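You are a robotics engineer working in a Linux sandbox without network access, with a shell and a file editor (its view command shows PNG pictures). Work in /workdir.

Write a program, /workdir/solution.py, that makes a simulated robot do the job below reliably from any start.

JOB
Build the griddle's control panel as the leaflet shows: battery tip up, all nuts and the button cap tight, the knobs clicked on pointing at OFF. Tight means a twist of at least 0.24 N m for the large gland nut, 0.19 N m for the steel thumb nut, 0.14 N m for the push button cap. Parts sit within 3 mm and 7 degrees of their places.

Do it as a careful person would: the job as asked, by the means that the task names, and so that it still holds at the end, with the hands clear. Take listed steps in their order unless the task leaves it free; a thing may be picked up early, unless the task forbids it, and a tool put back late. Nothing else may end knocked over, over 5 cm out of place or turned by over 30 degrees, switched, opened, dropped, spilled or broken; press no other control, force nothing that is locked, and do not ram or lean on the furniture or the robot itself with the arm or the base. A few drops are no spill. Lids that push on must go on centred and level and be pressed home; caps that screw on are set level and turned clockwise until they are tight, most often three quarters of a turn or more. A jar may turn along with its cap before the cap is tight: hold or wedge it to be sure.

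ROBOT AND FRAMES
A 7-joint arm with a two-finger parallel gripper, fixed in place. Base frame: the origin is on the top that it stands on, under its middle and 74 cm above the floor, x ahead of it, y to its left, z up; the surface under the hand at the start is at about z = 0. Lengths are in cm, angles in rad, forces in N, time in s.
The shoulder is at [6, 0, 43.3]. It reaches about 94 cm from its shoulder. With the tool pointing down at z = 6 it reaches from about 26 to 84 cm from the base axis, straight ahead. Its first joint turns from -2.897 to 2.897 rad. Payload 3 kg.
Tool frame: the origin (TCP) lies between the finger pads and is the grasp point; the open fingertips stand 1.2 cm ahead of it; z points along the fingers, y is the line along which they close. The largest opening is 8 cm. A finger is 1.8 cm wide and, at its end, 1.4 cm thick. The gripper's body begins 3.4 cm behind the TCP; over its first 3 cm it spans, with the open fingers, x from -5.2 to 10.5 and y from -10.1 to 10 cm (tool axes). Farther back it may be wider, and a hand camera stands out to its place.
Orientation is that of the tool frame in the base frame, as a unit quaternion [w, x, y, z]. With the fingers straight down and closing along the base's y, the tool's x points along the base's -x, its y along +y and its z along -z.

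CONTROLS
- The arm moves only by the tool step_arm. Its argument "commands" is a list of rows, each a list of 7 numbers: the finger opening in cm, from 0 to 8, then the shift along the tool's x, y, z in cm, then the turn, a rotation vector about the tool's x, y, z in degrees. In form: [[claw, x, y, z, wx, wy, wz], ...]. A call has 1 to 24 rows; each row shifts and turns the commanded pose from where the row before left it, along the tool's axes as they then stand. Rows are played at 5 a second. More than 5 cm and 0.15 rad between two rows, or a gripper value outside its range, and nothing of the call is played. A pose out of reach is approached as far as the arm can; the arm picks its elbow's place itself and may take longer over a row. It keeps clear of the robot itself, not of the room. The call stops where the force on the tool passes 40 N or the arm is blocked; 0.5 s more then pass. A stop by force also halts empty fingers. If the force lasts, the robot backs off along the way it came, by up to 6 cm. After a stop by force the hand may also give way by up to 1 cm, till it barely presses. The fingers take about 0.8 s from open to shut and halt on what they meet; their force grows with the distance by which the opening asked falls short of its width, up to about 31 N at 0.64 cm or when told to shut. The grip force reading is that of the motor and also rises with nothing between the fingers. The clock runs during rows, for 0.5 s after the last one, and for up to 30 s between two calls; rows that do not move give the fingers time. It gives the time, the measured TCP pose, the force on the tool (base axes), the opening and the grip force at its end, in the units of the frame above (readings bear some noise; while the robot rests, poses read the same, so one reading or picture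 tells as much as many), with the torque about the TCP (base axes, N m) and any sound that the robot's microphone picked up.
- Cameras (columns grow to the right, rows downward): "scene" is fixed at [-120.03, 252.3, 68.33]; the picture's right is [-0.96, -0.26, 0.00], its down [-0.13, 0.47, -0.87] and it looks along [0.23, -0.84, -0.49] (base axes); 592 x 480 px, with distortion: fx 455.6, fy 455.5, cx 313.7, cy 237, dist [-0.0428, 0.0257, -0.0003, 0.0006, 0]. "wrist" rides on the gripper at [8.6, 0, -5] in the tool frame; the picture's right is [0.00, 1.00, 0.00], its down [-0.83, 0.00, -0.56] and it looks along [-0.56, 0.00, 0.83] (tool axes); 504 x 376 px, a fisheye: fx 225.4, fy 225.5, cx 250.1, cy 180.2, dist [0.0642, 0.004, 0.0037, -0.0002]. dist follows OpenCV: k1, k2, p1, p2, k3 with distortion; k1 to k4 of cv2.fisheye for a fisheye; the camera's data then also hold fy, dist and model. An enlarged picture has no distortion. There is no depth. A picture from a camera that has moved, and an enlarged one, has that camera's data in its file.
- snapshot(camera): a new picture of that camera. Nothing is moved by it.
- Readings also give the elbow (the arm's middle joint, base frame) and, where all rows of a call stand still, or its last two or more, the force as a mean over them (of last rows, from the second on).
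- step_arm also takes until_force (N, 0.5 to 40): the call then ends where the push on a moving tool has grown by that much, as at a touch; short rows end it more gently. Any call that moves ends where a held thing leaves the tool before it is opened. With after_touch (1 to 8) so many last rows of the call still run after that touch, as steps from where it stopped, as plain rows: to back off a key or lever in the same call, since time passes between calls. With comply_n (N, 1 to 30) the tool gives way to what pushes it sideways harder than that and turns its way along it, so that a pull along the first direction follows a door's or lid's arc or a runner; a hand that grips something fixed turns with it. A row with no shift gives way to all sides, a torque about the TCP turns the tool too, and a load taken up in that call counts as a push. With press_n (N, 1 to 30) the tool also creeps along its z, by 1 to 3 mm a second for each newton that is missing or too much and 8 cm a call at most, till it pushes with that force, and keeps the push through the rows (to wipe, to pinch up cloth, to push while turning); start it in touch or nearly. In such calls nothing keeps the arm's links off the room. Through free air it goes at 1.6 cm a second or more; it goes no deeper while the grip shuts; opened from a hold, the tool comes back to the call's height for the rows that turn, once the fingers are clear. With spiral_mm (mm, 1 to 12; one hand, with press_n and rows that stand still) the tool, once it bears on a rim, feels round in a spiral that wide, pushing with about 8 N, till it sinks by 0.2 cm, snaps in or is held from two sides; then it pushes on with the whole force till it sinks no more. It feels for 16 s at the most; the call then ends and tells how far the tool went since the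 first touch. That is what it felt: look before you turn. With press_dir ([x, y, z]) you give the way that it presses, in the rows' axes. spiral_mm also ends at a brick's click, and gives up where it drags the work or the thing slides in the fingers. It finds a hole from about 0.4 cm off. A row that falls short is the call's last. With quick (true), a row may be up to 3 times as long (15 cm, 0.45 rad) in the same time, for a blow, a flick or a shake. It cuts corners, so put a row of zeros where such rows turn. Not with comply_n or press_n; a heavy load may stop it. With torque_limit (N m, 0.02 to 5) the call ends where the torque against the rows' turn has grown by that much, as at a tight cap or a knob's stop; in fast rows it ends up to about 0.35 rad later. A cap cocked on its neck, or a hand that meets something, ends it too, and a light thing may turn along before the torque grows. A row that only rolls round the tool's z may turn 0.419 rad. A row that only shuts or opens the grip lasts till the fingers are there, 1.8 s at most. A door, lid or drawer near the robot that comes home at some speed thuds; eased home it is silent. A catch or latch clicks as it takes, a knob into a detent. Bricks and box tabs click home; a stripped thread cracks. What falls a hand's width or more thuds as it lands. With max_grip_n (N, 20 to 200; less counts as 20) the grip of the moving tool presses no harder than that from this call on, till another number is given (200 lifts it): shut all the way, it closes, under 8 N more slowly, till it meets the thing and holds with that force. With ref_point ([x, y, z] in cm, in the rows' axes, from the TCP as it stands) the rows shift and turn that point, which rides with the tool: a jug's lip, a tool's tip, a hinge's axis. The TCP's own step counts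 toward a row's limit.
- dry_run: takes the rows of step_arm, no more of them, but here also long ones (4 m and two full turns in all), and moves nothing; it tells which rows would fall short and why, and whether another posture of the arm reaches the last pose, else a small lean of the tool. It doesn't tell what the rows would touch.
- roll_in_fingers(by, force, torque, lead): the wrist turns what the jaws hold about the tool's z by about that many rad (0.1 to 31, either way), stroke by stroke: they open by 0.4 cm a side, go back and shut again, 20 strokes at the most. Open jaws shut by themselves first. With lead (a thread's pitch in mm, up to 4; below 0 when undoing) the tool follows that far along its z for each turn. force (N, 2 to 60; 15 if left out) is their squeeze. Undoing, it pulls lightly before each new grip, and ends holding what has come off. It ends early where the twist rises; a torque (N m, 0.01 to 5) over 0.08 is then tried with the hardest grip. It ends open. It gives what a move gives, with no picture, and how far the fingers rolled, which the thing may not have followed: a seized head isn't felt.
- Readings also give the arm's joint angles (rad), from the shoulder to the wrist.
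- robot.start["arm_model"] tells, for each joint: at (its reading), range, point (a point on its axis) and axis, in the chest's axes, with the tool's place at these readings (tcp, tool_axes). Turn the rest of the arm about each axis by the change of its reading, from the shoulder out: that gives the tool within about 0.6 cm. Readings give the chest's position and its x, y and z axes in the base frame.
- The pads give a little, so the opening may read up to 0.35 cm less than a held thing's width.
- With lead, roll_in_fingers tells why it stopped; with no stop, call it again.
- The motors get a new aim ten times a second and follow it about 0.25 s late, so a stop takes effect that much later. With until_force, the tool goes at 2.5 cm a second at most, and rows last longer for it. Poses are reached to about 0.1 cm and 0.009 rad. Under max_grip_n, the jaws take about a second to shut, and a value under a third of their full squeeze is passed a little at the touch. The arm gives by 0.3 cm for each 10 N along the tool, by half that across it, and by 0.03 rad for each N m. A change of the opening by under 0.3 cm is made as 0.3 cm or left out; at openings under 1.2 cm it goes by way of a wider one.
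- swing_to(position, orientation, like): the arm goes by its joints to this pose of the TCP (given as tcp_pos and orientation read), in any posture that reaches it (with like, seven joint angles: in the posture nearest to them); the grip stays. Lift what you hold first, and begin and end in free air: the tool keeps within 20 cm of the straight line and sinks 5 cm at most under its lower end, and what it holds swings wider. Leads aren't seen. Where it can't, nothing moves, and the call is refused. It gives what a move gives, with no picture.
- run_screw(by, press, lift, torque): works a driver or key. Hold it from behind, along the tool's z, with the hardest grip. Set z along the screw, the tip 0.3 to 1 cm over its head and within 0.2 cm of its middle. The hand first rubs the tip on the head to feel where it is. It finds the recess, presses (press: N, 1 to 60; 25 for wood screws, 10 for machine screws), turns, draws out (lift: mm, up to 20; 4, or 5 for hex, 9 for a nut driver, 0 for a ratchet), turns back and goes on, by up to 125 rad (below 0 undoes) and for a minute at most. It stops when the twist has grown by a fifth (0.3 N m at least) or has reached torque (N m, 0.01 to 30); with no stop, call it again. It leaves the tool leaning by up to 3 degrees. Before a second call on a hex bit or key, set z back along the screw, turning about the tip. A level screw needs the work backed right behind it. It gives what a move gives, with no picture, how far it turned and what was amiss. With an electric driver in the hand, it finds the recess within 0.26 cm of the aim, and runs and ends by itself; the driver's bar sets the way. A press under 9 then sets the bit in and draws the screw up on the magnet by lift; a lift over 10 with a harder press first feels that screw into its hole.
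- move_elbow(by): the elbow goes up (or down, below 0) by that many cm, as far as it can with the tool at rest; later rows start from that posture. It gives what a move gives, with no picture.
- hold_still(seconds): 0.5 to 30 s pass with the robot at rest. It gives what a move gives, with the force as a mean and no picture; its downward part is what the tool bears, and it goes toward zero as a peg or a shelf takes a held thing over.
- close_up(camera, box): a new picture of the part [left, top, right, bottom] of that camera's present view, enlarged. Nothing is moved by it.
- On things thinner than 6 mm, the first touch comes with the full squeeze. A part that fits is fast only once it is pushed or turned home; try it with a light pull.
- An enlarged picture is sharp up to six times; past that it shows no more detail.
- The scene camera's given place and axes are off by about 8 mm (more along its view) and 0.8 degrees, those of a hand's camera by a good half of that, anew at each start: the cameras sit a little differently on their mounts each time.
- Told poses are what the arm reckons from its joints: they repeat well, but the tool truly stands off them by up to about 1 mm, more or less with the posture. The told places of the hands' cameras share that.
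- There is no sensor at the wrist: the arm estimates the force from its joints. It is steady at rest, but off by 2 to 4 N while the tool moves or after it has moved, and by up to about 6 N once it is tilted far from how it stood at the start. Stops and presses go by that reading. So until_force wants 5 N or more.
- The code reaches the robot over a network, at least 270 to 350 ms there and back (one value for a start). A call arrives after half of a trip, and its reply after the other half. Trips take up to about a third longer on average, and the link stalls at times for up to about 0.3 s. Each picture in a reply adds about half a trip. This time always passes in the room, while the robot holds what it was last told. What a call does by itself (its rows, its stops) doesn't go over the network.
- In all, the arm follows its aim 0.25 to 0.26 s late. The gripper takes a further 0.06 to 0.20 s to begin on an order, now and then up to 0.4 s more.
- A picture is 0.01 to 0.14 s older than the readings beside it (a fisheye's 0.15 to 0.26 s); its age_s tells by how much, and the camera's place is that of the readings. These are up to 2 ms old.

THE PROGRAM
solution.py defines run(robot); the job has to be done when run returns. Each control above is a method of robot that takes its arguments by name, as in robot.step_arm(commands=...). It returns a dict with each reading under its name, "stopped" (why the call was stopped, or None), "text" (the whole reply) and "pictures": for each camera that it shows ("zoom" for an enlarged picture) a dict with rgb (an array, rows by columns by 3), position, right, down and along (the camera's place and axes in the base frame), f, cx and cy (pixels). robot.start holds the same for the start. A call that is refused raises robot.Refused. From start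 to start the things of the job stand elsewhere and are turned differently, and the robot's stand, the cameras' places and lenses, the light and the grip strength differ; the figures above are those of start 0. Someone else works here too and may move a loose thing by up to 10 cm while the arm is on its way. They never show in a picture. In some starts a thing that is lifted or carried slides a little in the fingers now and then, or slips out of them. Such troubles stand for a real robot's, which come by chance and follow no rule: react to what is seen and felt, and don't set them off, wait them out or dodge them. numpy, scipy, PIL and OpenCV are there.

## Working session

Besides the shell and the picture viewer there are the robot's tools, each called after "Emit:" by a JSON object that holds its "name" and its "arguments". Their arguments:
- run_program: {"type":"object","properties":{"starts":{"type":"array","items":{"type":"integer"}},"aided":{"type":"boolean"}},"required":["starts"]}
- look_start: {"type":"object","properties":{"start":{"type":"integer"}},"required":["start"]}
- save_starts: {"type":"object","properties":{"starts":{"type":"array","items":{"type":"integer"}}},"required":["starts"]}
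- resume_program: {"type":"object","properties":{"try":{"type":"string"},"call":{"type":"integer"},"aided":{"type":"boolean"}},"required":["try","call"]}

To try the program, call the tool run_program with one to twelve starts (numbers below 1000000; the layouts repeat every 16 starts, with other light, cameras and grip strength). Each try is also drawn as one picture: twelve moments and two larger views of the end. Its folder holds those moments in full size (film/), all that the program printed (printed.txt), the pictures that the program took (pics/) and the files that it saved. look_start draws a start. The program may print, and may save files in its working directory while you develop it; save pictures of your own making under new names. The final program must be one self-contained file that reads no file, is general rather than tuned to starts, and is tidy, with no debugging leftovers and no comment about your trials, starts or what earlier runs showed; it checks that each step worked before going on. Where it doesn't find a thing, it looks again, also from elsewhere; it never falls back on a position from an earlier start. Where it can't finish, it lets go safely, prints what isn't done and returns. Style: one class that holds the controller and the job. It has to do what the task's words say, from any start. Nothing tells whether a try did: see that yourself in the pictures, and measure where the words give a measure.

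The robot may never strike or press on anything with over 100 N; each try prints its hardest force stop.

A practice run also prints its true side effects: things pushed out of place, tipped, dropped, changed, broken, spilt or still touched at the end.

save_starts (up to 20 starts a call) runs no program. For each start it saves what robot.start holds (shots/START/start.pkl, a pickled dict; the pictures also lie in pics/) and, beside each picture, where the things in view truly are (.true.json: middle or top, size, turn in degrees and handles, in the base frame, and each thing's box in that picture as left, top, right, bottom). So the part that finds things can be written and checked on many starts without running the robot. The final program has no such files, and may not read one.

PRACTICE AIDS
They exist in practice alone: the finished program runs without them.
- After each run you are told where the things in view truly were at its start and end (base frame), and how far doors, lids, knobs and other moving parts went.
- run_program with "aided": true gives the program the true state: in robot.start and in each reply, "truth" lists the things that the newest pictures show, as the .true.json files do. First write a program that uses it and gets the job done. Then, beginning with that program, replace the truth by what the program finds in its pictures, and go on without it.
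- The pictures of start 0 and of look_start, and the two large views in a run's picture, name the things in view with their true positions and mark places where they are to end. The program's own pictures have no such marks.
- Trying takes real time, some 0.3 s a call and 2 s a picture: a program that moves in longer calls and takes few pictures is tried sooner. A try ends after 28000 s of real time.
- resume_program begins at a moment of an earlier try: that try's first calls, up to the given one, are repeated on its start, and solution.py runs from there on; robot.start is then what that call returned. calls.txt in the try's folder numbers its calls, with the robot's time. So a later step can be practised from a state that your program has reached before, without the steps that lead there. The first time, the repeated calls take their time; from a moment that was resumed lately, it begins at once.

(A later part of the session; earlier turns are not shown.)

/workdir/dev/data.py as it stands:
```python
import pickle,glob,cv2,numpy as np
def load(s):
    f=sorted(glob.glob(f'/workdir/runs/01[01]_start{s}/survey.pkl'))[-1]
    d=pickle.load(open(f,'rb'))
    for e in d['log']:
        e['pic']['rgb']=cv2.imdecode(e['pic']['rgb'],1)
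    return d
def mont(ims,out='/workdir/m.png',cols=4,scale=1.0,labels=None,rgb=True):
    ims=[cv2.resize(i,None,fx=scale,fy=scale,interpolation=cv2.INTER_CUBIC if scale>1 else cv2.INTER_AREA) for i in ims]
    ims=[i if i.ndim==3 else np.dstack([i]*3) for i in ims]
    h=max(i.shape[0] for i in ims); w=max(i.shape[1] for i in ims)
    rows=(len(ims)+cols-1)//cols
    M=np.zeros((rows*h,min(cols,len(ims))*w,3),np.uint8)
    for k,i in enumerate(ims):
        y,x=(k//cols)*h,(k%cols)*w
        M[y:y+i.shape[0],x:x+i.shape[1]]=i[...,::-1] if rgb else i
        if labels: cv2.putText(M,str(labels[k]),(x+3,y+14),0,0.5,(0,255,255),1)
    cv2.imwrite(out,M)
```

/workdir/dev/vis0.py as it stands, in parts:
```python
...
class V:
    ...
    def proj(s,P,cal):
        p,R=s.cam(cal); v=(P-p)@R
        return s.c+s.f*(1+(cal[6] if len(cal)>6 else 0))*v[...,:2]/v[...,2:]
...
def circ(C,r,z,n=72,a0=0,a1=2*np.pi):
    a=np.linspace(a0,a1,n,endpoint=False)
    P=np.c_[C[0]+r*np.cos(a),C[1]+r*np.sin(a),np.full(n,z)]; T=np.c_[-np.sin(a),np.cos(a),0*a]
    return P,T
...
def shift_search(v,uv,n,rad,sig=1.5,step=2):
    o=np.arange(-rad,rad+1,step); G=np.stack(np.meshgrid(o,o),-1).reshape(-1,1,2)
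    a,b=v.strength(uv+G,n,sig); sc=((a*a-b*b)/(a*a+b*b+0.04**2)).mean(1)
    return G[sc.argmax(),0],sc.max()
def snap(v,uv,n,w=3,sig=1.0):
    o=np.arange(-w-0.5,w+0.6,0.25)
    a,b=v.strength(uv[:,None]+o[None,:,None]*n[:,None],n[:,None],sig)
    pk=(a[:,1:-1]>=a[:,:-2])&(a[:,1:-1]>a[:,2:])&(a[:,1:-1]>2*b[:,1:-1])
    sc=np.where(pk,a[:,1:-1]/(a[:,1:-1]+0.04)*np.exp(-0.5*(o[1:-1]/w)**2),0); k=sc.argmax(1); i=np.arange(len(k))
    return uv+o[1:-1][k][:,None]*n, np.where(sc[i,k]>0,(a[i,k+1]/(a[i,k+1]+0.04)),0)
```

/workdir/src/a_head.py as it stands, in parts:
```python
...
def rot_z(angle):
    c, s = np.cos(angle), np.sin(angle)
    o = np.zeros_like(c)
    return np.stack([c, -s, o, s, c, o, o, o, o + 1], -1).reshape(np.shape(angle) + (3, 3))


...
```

View /workdir/m.png

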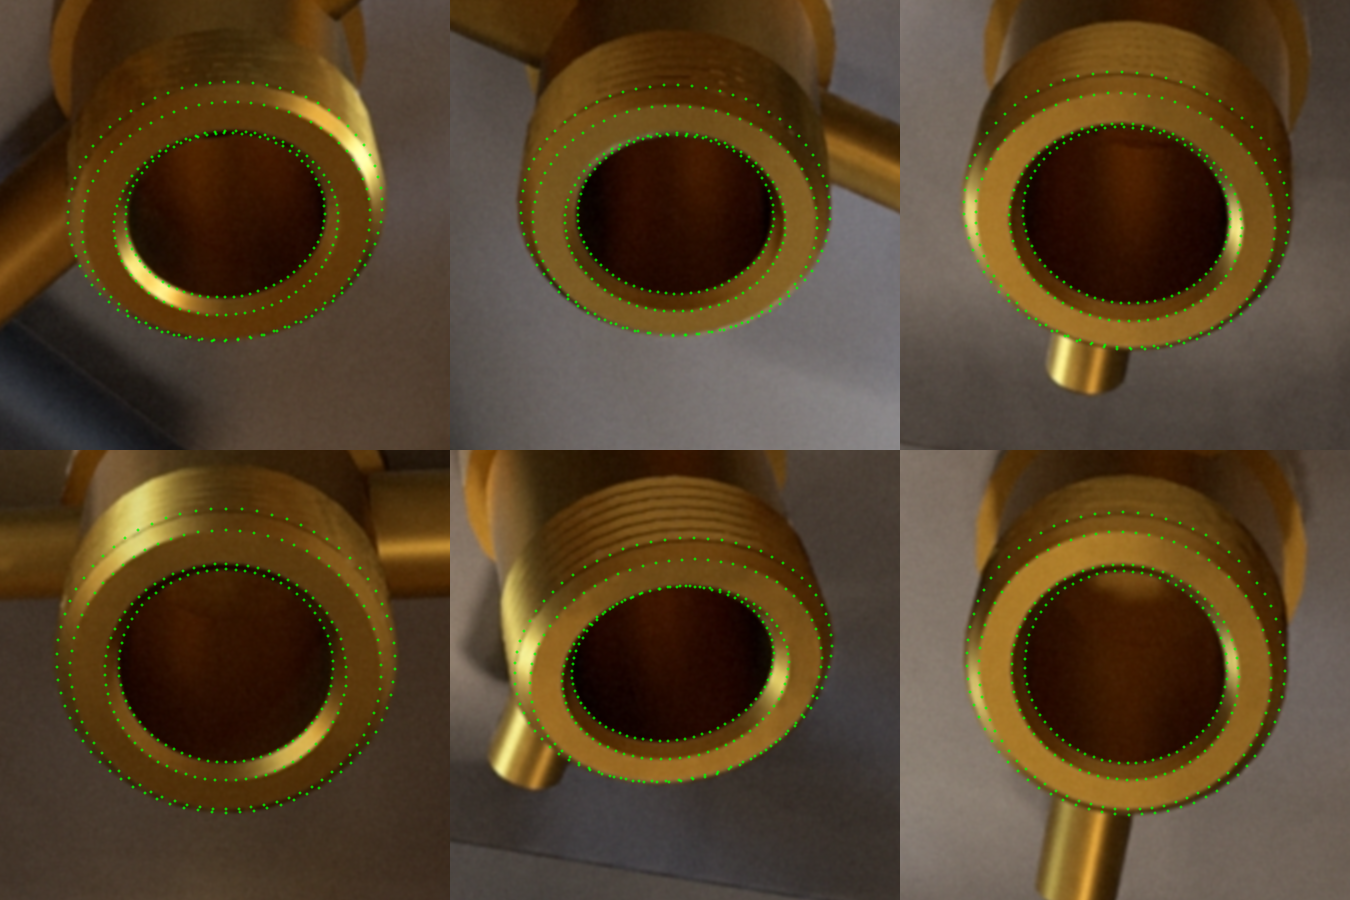

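```bash
cd /workdir; cat > t.py <<'EOF'
from dev.vis0 import *
out={}
def model(C,top=4.5):
    L=[circ(C,0.83,top-0.12),circ(C,0.93,top),circ(C,1.2,top),circ(C,1.31,top-0.13)]
    return np.vstack([l[0] for l in L]),np.vstack([l[1] for l in L])
for s in range(14):
    d=load(s); M=[t for t in d['truth'] if t['name']=='gas manifold'][0]
    Rm=rot_z(np.radians(M['yaw'])); C=np.array(M['centre'])+Rm@[1.5,-1.2,0]
    vs=[V(e) for e in d['log'] if e['tag']=='cal']
    z=np.zeros(6); meas=[]
    for v in vs:
        P,T=model(C); uv,n=pn(v,P,T,z); sh,sc=shift_search(v,uv,n,90,2.0,3); sh2,sc=shift_search(v,uv+sh,n,4,1.0,1)
        q,w=uv+sh+sh2,np.ones(len(uv)); x=np.zeros(3)
        for it in range(4):
            x=least_squares(lambda x:((v.proj(P+x,z)-q)*n).sum(1)*w,x,loss='soft_l1',f_scale=0.5).x
            uv,n=pn(v,P+x,T,z); q,w=snap(v,uv,n,3)
        r=((uv-q)*n).sum(1)
        meas.append((v.proj(np.r_[C[:2],4.5]+x,z),np.linalg.norm(np.r_[C[:2],4.5]+x-v.p),np.sqrt((r*r*w).sum()/w.sum()),sc))
    def res(x,raw=False):
        r=[]
        for v,(uv,dist,_,_) in zip(vs,meas):
            X=np.r_[x[6:8],4.5]; r.append(np.r_[(v.proj(X,x[:6])-uv)*dist/v.f,(np.linalg.norm(X-v.cam(x[:6])[0])-dist)*(1 if raw else 0.3)])
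        return np.array(r) if raw else np.r_[np.ravel(r)/0.03,x[:3]/0.4,x[3:6]/0.008]
    x=least_squares(res,np.r_[z,C[:2]],x_scale=np.r_[[1]*3,[0.05]*3,1,1]).x
    print(s,x[:3],np.degrees(x[3:6]),Rm.T@(np.r_[x[6:8],4]-M['centre']))
    for v,m,r in zip(vs,meas,res(x,True)): print('    ',(r*10).round(2),'rms %.2f sc %.2f'%m[2:],v.e['joints'].round(1),v.e['pic'].get('age_s'))
    if s>4: break
EOF
time python3 t.py
```

```text
0 [-0.246  0.053 -0.677] [-0.888  0.345 -0.008] [ 0.09  -0.248  0.   ]
     [-0.49 -0.23 16.75] rms 1.59 sc 0.45 [ 0.7  0.3  0.2  2.8  2.4 -0.1 -2.2] 0.225
     [ 0.88 -0.67  5.3 ] rms 0.83 sc 0.64 [ 0.6  0.3  0.3  2.8  2.3 -0.1 -3.4] 0.228
     [ 0.6   0.01 -2.83] rms 1.49 sc 0.64 [ 0.6  0.3  0.2  2.7  2.6 -0.1  1.2] 0.237
     [-0.42  0.14 -5.89] rms 1.38 sc 0.52 [ 0.6  0.3  0.2  2.8  2.5 -0.1  0.1] 0.23
     [ -0.51   0.12 -13.68] rms 1.52 sc 0.56 [ 0.6  0.4  0.3  2.6  2.7 -0.2  1.2] 0.237
     [ 0.03  0.5  -4.23] rms 1.45 sc 0.65 [-0.5  0.2  1.2  2.8  2.7 -0.4  1.1] 0.22
1 [-0.922  0.245 -1.525] [-1.197  3.361  0.905] [ 0.642 -0.935  0.   ]
     [ 3.98 -9.51 18.78] rms 0.85 sc 0.61 [ 0.6  0.4  0.5  2.5  2.4 -0.3 -2.3] 0.206
     [-10.18   9.71  16.36] rms 1.72 sc 0.17 [ 0.4  0.5  0.7  2.6  2.1 -0.4 -3.3] 0.184
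     [7.57 6.54 6.72] rms 1.76 sc 0.30 [ 0.7  0.4  0.4  2.5  2.5 -0.3  1.3] 0.202
     [-3.14  3.19  5.27] rms 1.88 sc 0.17 [ 0.7  0.4  0.4  2.5  2.5 -0.3 -0. ] 0.198
     [-0.98 -6.24 11.01] rms 1.73 sc 0.13 [ 0.8  0.3  0.2  2.7  2.6 -0.1  1.1] 0.191
     [ 2.58  1.71 11.68] rms 1.41 sc 0.61 [ 0.3  0.3  0.4  2.7 -1.   0.2 -1.8] 0.185
     [3.34 7.55 4.77] rms 1.67 sc 0.27 [ 1.5  0.3 -0.7  2.5 -2.7 -0.5  0.1] 0.187
     [ -2.95 -10.43  16.8 ] rms 1.64 sc 0.15 [ 2.   0.2 -1.   2.7 -2.7 -0.4  0.2] 0.2
2 [ 0.428  0.428 -0.251] [ 1.246 -1.599  0.464] [-0.035 -0.308  0.   ]
     [-0.54 -1.36 17.94] rms 1.49 sc 0.62 [-0.1  0.5  0.4  2.5  2.5 -0.3 -2.4] 0.224
     [-1.62  0.03  7.28] rms 1.82 sc 0.31 [-0.4  0.5  0.7  2.6  2.1 -0.4 -3.3] 0.202
     [-0.77  0.42 -9.61] rms 1.63 sc 0.47 [-0.1  0.5  0.3  2.5  2.6 -0.3  1.2] 0.202
     [-0.35 -1.93 -6.96] rms 1.80 sc 0.45 [-0.1  0.5  0.4  2.5  2.4 -0.3  0. ] 0.197
     [  4.38   0.71 -13.24] rms 1.91 sc 0.27 [ 0.   0.3  0.2  2.7  2.6 -0.1  1.2] 0.221
     [ -1.71  -0.64 -13.89] rms 1.41 sc 0.59 [-0.4  0.3  0.4  2.7 -0.9  0.2 -1.9] 0.207
     [  1.11   1.31 -11.31] rms 1.78 sc 0.45 [ 0.7  0.3 -0.7  2.5 -2.7 -0.5  0.1] 0.212
     [ -1.62  -0.14 -12.15] rms 1.74 sc 0.25 [ 1.3  0.2 -1.1  2.7 -2.7 -0.4  0.1] 0.213
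3 [ 0.082 -0.933 -0.245] [-3.775  0.738 -1.055] [ 0.814 -0.27   0.   ]
     [-10.64  -0.81   8.59] rms 1.58 sc 0.43 [-0.3  0.3  0.4  2.8  2.2 -0.1 -1.9] 0.172
     [-1.52 -1.83 -2.52] rms 0.84 sc 0.70 [-0.3  0.3  0.4  2.8  2.1 -0.1 -3.2] 0.2
     [ 1.48  6.36 -9.77] rms 1.49 sc 0.48 [-0.2  0.3  0.2  2.7  2.6 -0.2  1.2] 0.199
     [  7.1  -20.93   2.37] rms 1.71 sc 0.16 [-0.2  0.3  0.3  2.7  2.4 -0.1  0.2] 0.167
     [  2.55   6.84 -17.16] rms 1.79 sc 0.35 [-0.1  0.2  0.   2.9  2.7 -0.   1.1] 0.172
     [-0.73  5.5  -9.71] rms 1.30 sc 0.56 [-0.3  0.4  0.4  2.5  2.5 -0.3  1.3] 0.194
     [  0.02   1.1  -14.39] rms 1.67 sc 0.28 [-1.1  0.2  1.1  2.7  2.7 -0.4  1.1] 0.185
4 [ 0.127 -0.099 -0.236] [ 0.008 -0.752 -0.055] [ 0.009 -0.232  0.   ]
     [-0.6   0.05 15.05] rms 1.44 sc 0.49 [-0.2  0.3  0.3  2.8  2.3 -0.1 -2.1] 0.198
     [ 0.01 -0.66  4.56] rms 0.75 sc 0.69 [-0.2  0.3  0.4  2.8  2.1 -0.1 -3.1] 0.206
     [ 0.36  0.58 -6.78] rms 1.37 sc 0.62 [-0.2  0.3  0.2  2.7  2.7 -0.1  1.2] 0.21
     [-0.7  -1.   -7.06] rms 1.40 sc 0.57 [-0.2  0.3  0.3  2.7  2.4 -0.1  0.2] 0.215
     [ 1.34  0.8  -5.38] rms 1.63 sc 0.54 [-0.   0.2  0.   2.9  2.7 -0.   1.1] 0.186
     [ -0.65  -0.21 -13.2 ] rms 1.56 sc 0.57 [-0.3  0.4  0.4  2.5  2.6 -0.3  1.3] 0.207
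     [-0.12  0.16 -2.46] rms 1.34 sc 0.64 [-1.1  0.2  1.1  2.7  2.7 -0.4  1.1] 0.189
5 [-0.006  0.378  0.203] [ 1.543 -1.359  1.076] [-0.105 -0.234  0.   ]
     [ 0.32  1.7  12.41] rms 1.62 sc 0.32 [-0.3  0.4  0.3  2.7  2.5 -0.2 -2.3] 0.251
     [ 0.1  -1.46 10.82] rms 0.87 sc 0.78 [-0.4  0.3  0.5  2.8  2.1 -0.2 -3.1] 0.239
     [ 0.43 -0.3  -8.57] rms 1.67 sc 0.44 [-0.2  0.4  0.3  2.6  2.6 -0.2  1.2] 0.251
     [ -2.25   0.19 -18.92] rms 1.65 sc 0.43 [-0.3  0.4  0.4  2.7  2.3 -0.2  0.3] 0.225
     [  2.49   0.93 -12.67] rms 1.81 sc 0.36 [-0.1  0.3  0.1  2.8  2.6 -0.   1.2] 0.25
     [ -2.52  -2.62 -12.34] rms 1.36 sc 0.56 [-0.2  0.5  0.3  2.4  2.6 -0.3  1.2] 0.246
     [ 0.85  0.98 -7.72] rms 1.65 sc 0.49 [-0.9  0.2  0.9  2.7  2.7 -0.4  1.1] 0.244
real	0m15.468s
user	0m14.515s
sys	0m1.858s
```

```bash
cd /workdir; sed -i 's/Rm@\[1.5,-1.2,0\]/Rm@[0,-0.25,0]/; s/shift_search(v,uv,n,90,2.0,3)/shift_search(v,uv,n,60,2.0,3)/' t.py; time python3 t.py
```

```text
0 [-0.142  0.184 -0.164] [-0.332 -0.004 -0.193] [ 0.029 -0.2    0.   ]
     [-0.12  0.02 -0.22] rms 0.92 sc 0.79 [ 0.7  0.3  0.2  2.8  2.4 -0.1 -2.2] 0.225
     [ 0.12  0.07 -0.03] rms 0.88 sc 0.86 [ 0.6  0.3  0.3  2.8  2.3 -0.1 -3.4] 0.228
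     [-0.02  0.   -0.08] rms 0.80 sc 0.87 [ 0.6  0.3  0.2  2.7  2.6 -0.1  1.2] 0.237
     [ 0.03 -0.06 -0.02] rms 0.82 sc 0.80 [ 0.6  0.3  0.2  2.8  2.5 -0.1  0.1] 0.23
     [-0.05 -0.15 -0.19] rms 0.69 sc 0.87 [ 0.6  0.4  0.3  2.6  2.7 -0.2  1.2] 0.237
     [ 0.03  0.13 -0.19] rms 0.66 sc 0.87 [-0.5  0.2  1.2  2.8  2.7 -0.4  1.1] 0.22
1 [0.674 0.354 0.55 ] [-0.163 -0.385 -0.363] [-0.001 -0.14   0.   ]
     [-0.04  0.14  1.51] rms 0.87 sc 0.55 [ 0.6  0.4  0.5  2.5  2.4 -0.3 -2.3] 0.206
     [-0.57 -0.25  0.86] rms 0.87 sc 0.62 [ 0.4  0.5  0.7  2.6  2.1 -0.4 -3.3] 0.184
     [-0.61 -0.77 -3.74] rms 1.51 sc 0.60 [ 0.7  0.4  0.4  2.5  2.5 -0.3  1.3] 0.202
     [-0.21 -0.66 -3.8 ] rms 1.42 sc 0.54 [ 0.7  0.4  0.4  2.5  2.5 -0.3 -0. ] 0.198
     [ 1.32  0.85 -6.98] rms 1.64 sc 0.51 [ 0.8  0.3  0.2  2.7  2.6 -0.1  1.1] 0.191
     [-0.44 -0.73 -3.54] rms 1.63 sc 0.56 [ 0.3  0.3  0.4  2.7 -1.   0.2 -1.8] 0.185
     [-0.04 -0.64 -1.84] rms 1.41 sc 0.63 [ 1.5  0.3 -0.7  2.5 -2.7 -0.5  0.1] 0.187
     [-0.05  1.02 -7.  ] rms 1.53 sc 0.54 [ 2.   0.2 -1.   2.7 -2.7 -0.4  0.2] 0.2
2 [ 0.059 -0.112  0.638] [-0.184 -0.391  0.176] [-0.09  -0.262  0.   ]
     [-0.18 -0.04  0.44] rms 0.90 sc 0.65 [-0.1  0.5  0.4  2.5  2.5 -0.3 -2.4] 0.224
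     [-0.33 -0.32  0.16] rms 0.91 sc 0.73 [-0.4  0.5  0.7  2.6  2.1 -0.4 -3.3] 0.202
     [-0.43 -0.69  0.16] rms 0.97 sc 0.62 [-0.1  0.5  0.3  2.5  2.6 -0.3  1.2] 0.202
     [ 0.29 -0.62 -1.78] rms 1.33 sc 0.54 [-0.1  0.5  0.4  2.5  2.4 -0.3  0. ] 0.197
     [ 0.41  0.4  -4.35] rms 1.46 sc 0.56 [ 0.   0.3  0.2  2.7  2.6 -0.1  1.2] 0.221
     [-0.21 -0.17 -0.53] rms 0.68 sc 0.72 [-0.4  0.3  0.4  2.7 -0.9  0.2 -1.9] 0.207
     [ 0.13 -0.19  0.  ] rms 0.64 sc 0.63 [ 0.7  0.3 -0.7  2.5 -2.7 -0.5  0.1] 0.212
     [ 0.03  0.79 -7.65] rms 1.57 sc 0.63 [ 1.3  0.2 -1.1  2.7 -2.7 -0.4  0.1] 0.213
3 [-0.149  0.524 -0.168] [-0.11  -0.703 -0.298] [-0.016 -0.096  0.   ]
     [ 0.04 -0.01  0.46] rms 0.99 sc 0.80 [-0.3  0.3  0.4  2.8  2.2 -0.1 -1.9] 0.172
     [ 0.01 -0.12  0.09] rms 0.84 sc 0.89 [-0.3  0.3  0.4  2.8  2.1 -0.1 -3.2] 0.2
     [-0.08 -0.09 -0.02] rms 0.91 sc 0.80 [-0.2  0.3  0.2  2.7  2.6 -0.2  1.2] 0.199
     [ 0.05  0.06 -0.01] rms 0.68 sc 0.79 [-0.2  0.3  0.3  2.7  2.4 -0.1  0.2] 0.167
     [ 0.08  0.05 -0.85] rms 0.83 sc 0.82 [-0.1  0.2  0.   2.9  2.7 -0.   1.1] 0.172
     [ 0.09  0.1  -0.04] rms 0.75 sc 0.84 [-0.3  0.4  0.4  2.5  2.5 -0.3  1.3] 0.194
     [-0.24  0.01 -0.07] rms 0.88 sc 0.79 [-1.1  0.2  1.1  2.7  2.7 -0.4  1.1] 0.185
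4 [-0.063 -0.142  0.197] [ 0.061 -0.235 -0.138] [ 0.01  -0.212  0.   ]
     [-0.1   0.1  -0.08] rms 0.89 sc 0.81 [-0.2  0.3  0.3  2.8  2.3 -0.1 -2.1] 0.198
     [0.11 0.05 0.09] rms 0.75 sc 0.89 [-0.2  0.3  0.4  2.8  2.1 -0.1 -3.1] 0.206
     [0.08 0.04 0.19] rms 0.79 sc 0.86 [-0.2  0.3  0.2  2.7  2.7 -0.1  1.2] 0.21
     [-0.07 -0.1   0.12] rms 0.77 sc 0.85 [-0.2  0.3  0.3  2.7  2.4 -0.1  0.2] 0.215
     [ 0.01 -0.03 -0.29] rms 0.84 sc 0.81 [-0.   0.2  0.   2.9  2.7 -0.   1.1] 0.186
     [ 0.05 -0.03 -0.01] rms 0.72 sc 0.86 [-0.3  0.4  0.4  2.5  2.6 -0.3  1.3] 0.207
     [-0.09 -0.03  0.31] rms 0.64 sc 0.89 [-1.1  0.2  1.1  2.7  2.7 -0.4  1.1] 0.189
5 [-0.146  0.142  0.733] [ 1.193 -0.873  0.216] [-0.177 -0.172  0.   ]
     [ 0.24  0.94 -6.94] rms 1.53 sc 0.48 [-0.3  0.4  0.3  2.7  2.5 -0.2 -2.3] 0.251
     [-0.93 -0.39 -6.81] rms 1.24 sc 0.55 [-0.4  0.3  0.5  2.8  2.1 -0.2 -3.1] 0.239
     [-1.3  -2.02 -5.62] rms 1.34 sc 0.57 [-0.2  0.4  0.3  2.6  2.6 -0.2  1.2] 0.251
     [-0.32 -0.85 -6.8 ] rms 1.61 sc 0.44 [-0.3  0.4  0.4  2.7  2.3 -0.2  0.3] 0.225
     [  3.31   2.77 -10.04] rms 1.77 sc 0.42 [-0.1  0.3  0.1  2.8  2.6 -0.   1.2] 0.25
     [-2.24 -1.58  0.27] rms 1.35 sc 0.52 [-0.2  0.5  0.3  2.4  2.6 -0.3  1.2] 0.246
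     [ 0.16  0.17 -7.22] rms 1.62 sc 0.56 [-0.9  0.2  0.9  2.7  2.7 -0.4  1.1] 0.244
real	0m9.665s
user	0m9.604s
sys	0m0.555s
```

```bash
cd /workdir; python3 - <<'EOF'
import sys; sys.path.insert(0,'dev')
from data import *
ims={k:[] for k in('valve','knob','mid')}
for s in range(14):
    d=load(s)
    for e in d['log']:
        if e['tag'] in ims: ims[e['tag']].append(e['pic']['rgb'])
mont(ims['valve'],cols=5,scale=0.8,labels=list(range(14)))
mont(ims['knob'],out='m2.png',cols=5,scale=0.8,labels=list(range(14)))
mont(ims['mid'],out='m3.png',cols=5,scale=0.8,labels=list(range(14)))
EOF
```

```text
(no output)
```

View /workdir/m.png

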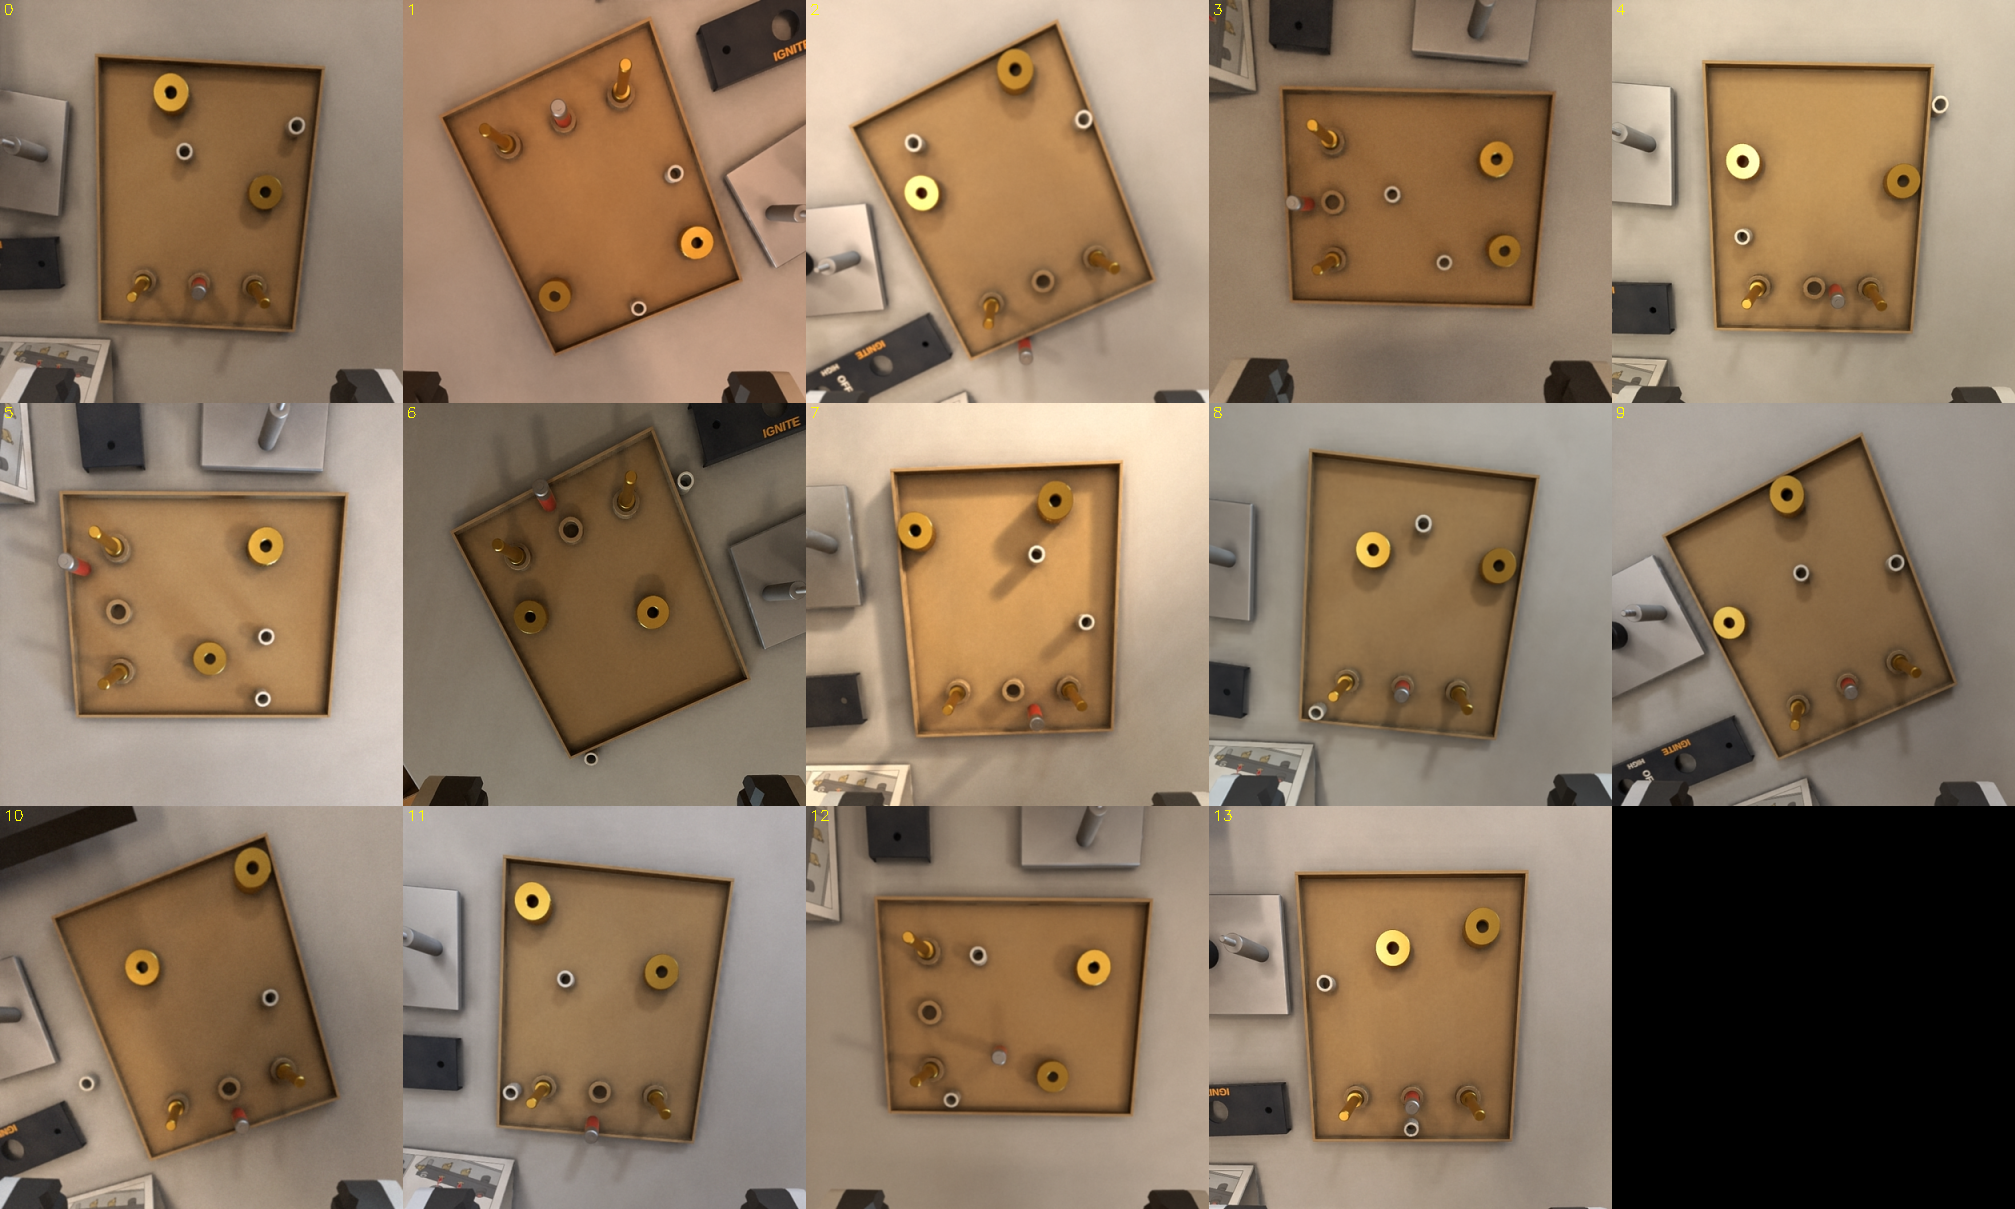

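View /workdir/m2.png

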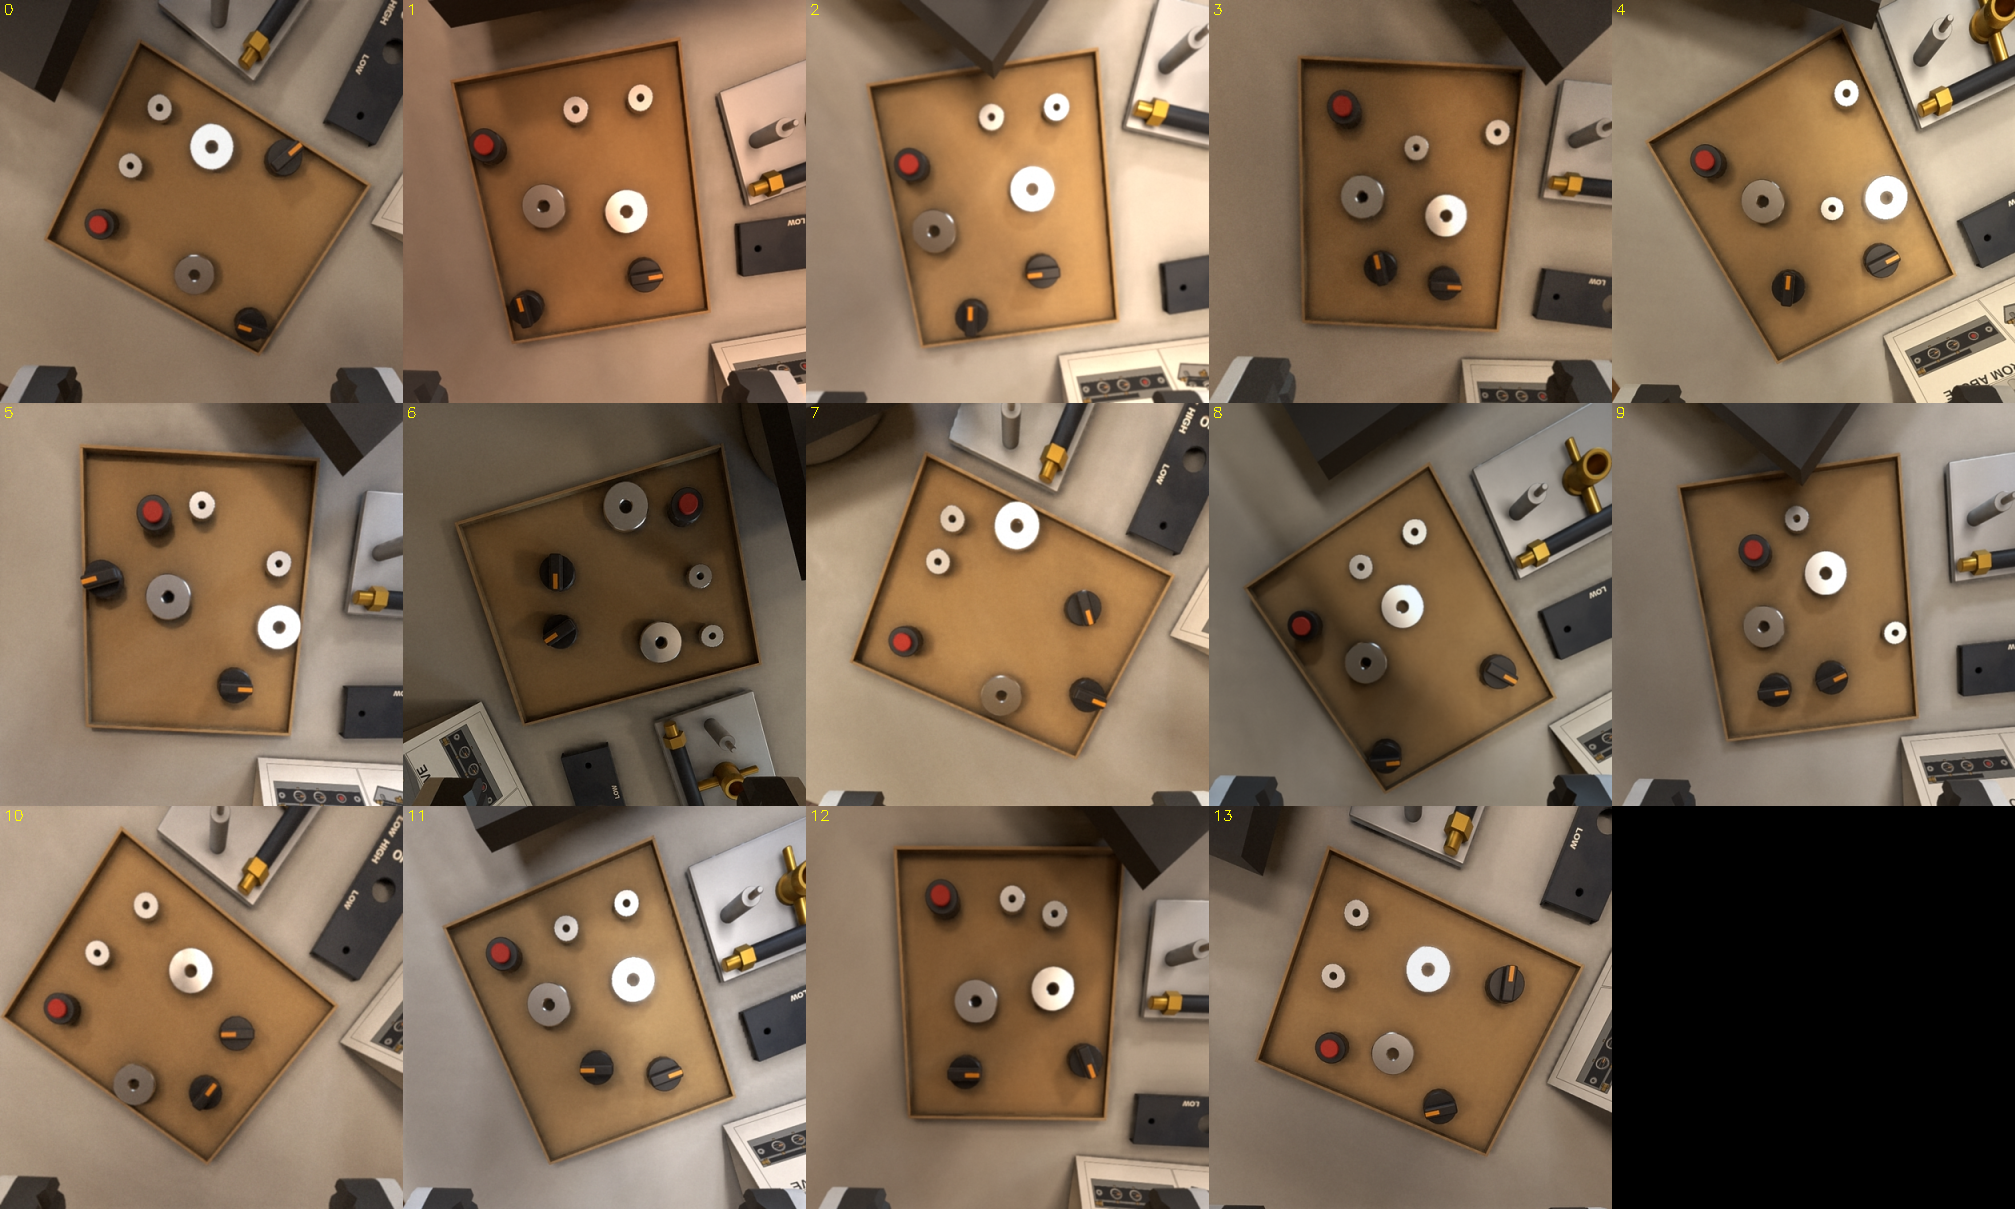

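View /workdir/m3.png

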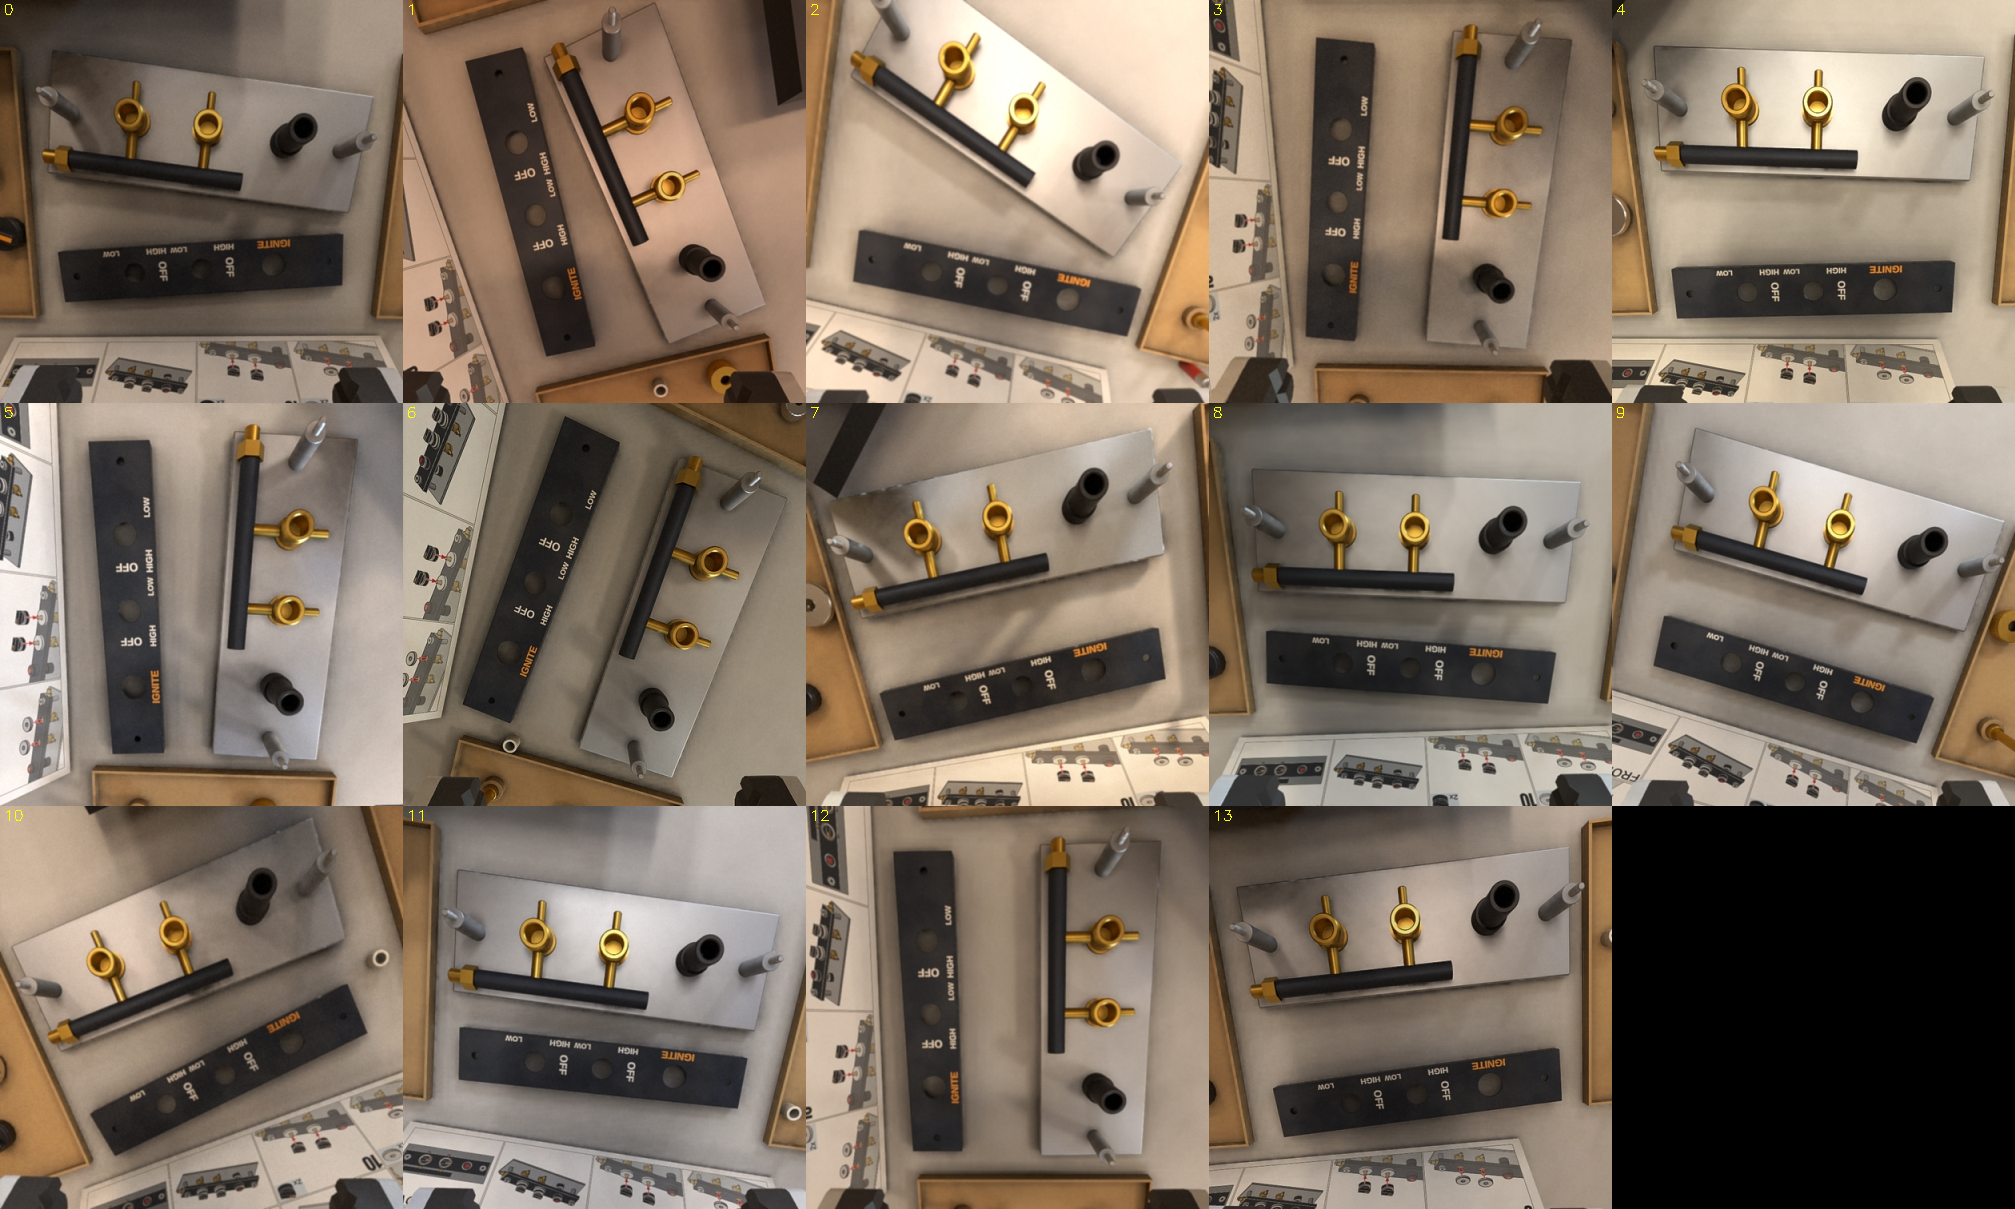

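```bash
cd /workdir; python3 - <<'EOF'
import sys; sys.path.insert(0,'dev')
from data import *
from collections import Counter
exp={'gas manifold':1,'black fascia panel':1,'red igniter battery':1,'push button cap':1,'control panel leaflet':1,'valve part tray':1,'knob tray':1}
for s in range(14):
    d=pickle.load(open(sorted(glob.glob(f'/workdir/runs/01[01]_start{s}/survey.pkl'))[-1],'rb'))
    T=[t for t in d['truth'] if t['centre'][2]>-1]
    c=Counter(t['name'] for t in T)
    print(s,[(n,[t['centre'] for t in T if t['name']==n]) for n in c if c[n]!=exp.get(n,2)])
    g=lambda n:[(t['centre'][:2],t['yaw']) for t in T if t['name']==n]
    print('    M',g('gas manifold'),'F',g('black fascia panel'),'L',g('control panel leaflet'),'V',g('valve part tray'),'K',g('knob tray'))
EOF
cat runs/011_start5/calls.txt | head -60
```

```text
0 [('control panel leaflet', [[55.4, 14.3, 13.3], [60.2, 9.9, 13.3]])]
    M [([24.1, 14.9], -96.0)] F [([37.7, 14.5], -85.0)] L [([55.4, 14.3], -89.0), ([60.2, 9.9], -90.0)] V [([29.5, 45.0], -90.0)] K [([30.0, -14.7], -90.0)]
1 []
    M [([24.1, 25.6], -80.0)] F [([37.3, 25.0], -92.0)] L [([56.4, 27.0], -89.0)] V [([29.5, 55.0], -90.0)] K [([29.5, -5.0], -90.0)]
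2 []
    M [([37.7, 4.9], -154.0)] F [([50.6, -5.5], -132.0)] L [] V [([63.3, 21.6], -135.0)] K []
3 []
    M [([30.9, -2.3], -139.0)] F [([42.5, -13.7], -140.0)] L [] V [] K []
4 []
    M [([30.3, -2.3], -138.0)] F [([42.2, -15.5], -135.0)] L [] V [([56.2, 14.5], -135.0)] K []
5 []
    M [([32.4, -2.3], -137.0)] F [([43.3, -12.5], -132.0)] L [([52.7, -26.3], -136.0)] V [([56.9, 14.0], -135.0)] K []
6 []
    M [([40.5, -23.7], 179.0)] F [([40.1, -39.2], 174.0)] L [([36.6, -55.7], -179.0)] V [([70.0, -29.5], -180.0)] K [([10.1, -28.3], 174.0)]
7 []
    M [([26.0, -6.6], -134.0)] F [([36.8, -18.5], -133.0)] L [] V [] K []
8 [('control panel leaflet', [[55.5, 15.0, 13.3], [57.4, 13.0, 13.3]])]
    M [([25.4, 14.5], -94.0)] F [([38.4, 13.6], -96.0)] L [([55.5, 15.0], -90.0), ([57.4, 13.0], -92.0)] V [([30.0, 46.5], -93.0)] K [([29.5, -15.0], -90.0)]
9 []
    M [([38.5, 6.0], -135.0)] F [([49.5, -5.2], -136.0)] L [] V [] K []
10 []
    M [([24.7, -10.1], -90.0)] F [([38.9, -10.4], -84.0)] L [([55.5, -10.0], -90.0)] V [] K []
11 []
    M [([25.2, 19.0], -90.0)] F [([36.9, 19.5], -88.0)] L [([56.1, 19.6], -92.0)] V [([29.5, 50.0], -90.0)] K [([29.5, -10.0], -90.0)]
12 []
    M [([31.2, -2.3], -134.0)] F [([43.4, -14.2], -135.0)] L [([53.8, -25.5], -137.0)] V [([56.4, 14.6], -135.0)] K [([13.1, -26.4], -133.0)]
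13 []
    M [([23.5, 11.6], -90.0)] F [([39.8, 10.9], -88.0)] L [([55.7, 0.6], -91.0)] V [([29.5, 40.0], -90.0)] K [([29.9, -18.7], -92.0)]
1 1.5 s step_arm
2 5.1 s swing_to
3 5.5 s snapshot
4 7.9 s swing_to
5 8.3 s snapshot
6 10.7 s swing_to
7 11.1 s snapshot
8 13.6 s swing_to
9 14.0 s snapshot
10 17.3 s swing_to
11 17.6 s close_up
12 21.1 s swing_to
13 21.5 s close_up
14 24.6 s swing_to
15 24.9 s close_up
16 28.0 s swing_to
17 30.8 s swing_to
18 31.2 s close_up
19 33.5 s swing_to
20 33.9 s close_up
21 41.1 s swing_to
22 41.5 s close_up
23 44.4 s swing_to
24 44.8 s close_up
25 47.2 s swing_to
26 47.6 s close_up
27 49.5 s swing_to
28 49.9 s close_up
29 52.2 s swing_to
30 52.5 s close_up
31 56.2 s swing_to
32 58.7 s swing_to
33 60.9 s swing_to
34 62.5 s swing_to
35 64.2 s swing_to
36 68.1 s swing_to
37 68.5 s close_up
38 70.5 s swing_to
39 70.8 s close_up
40 74.1 s swing_to
41 77.3 s swing_to
42 77.7 s close_up
43 79.6 s swing_to
44 80.0 s close_up
45 84.9 s swing_to
46 85.3 s close_up
47 88.1 s swing_to
48 88.4 s close_up
49 90.2 s swing_to
50 90.5 s close_up
51 92.5 s swing_to
52 92.9 s close_up
53 94.5 s swing_to
54 94.9 s close_up
55 96.9 s swing_to
56 97.2 s close_up
57 98.9 s swing_to
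58 99.2 s close_up
59 101.7 s swing_to
60 102.0 s close_up
```

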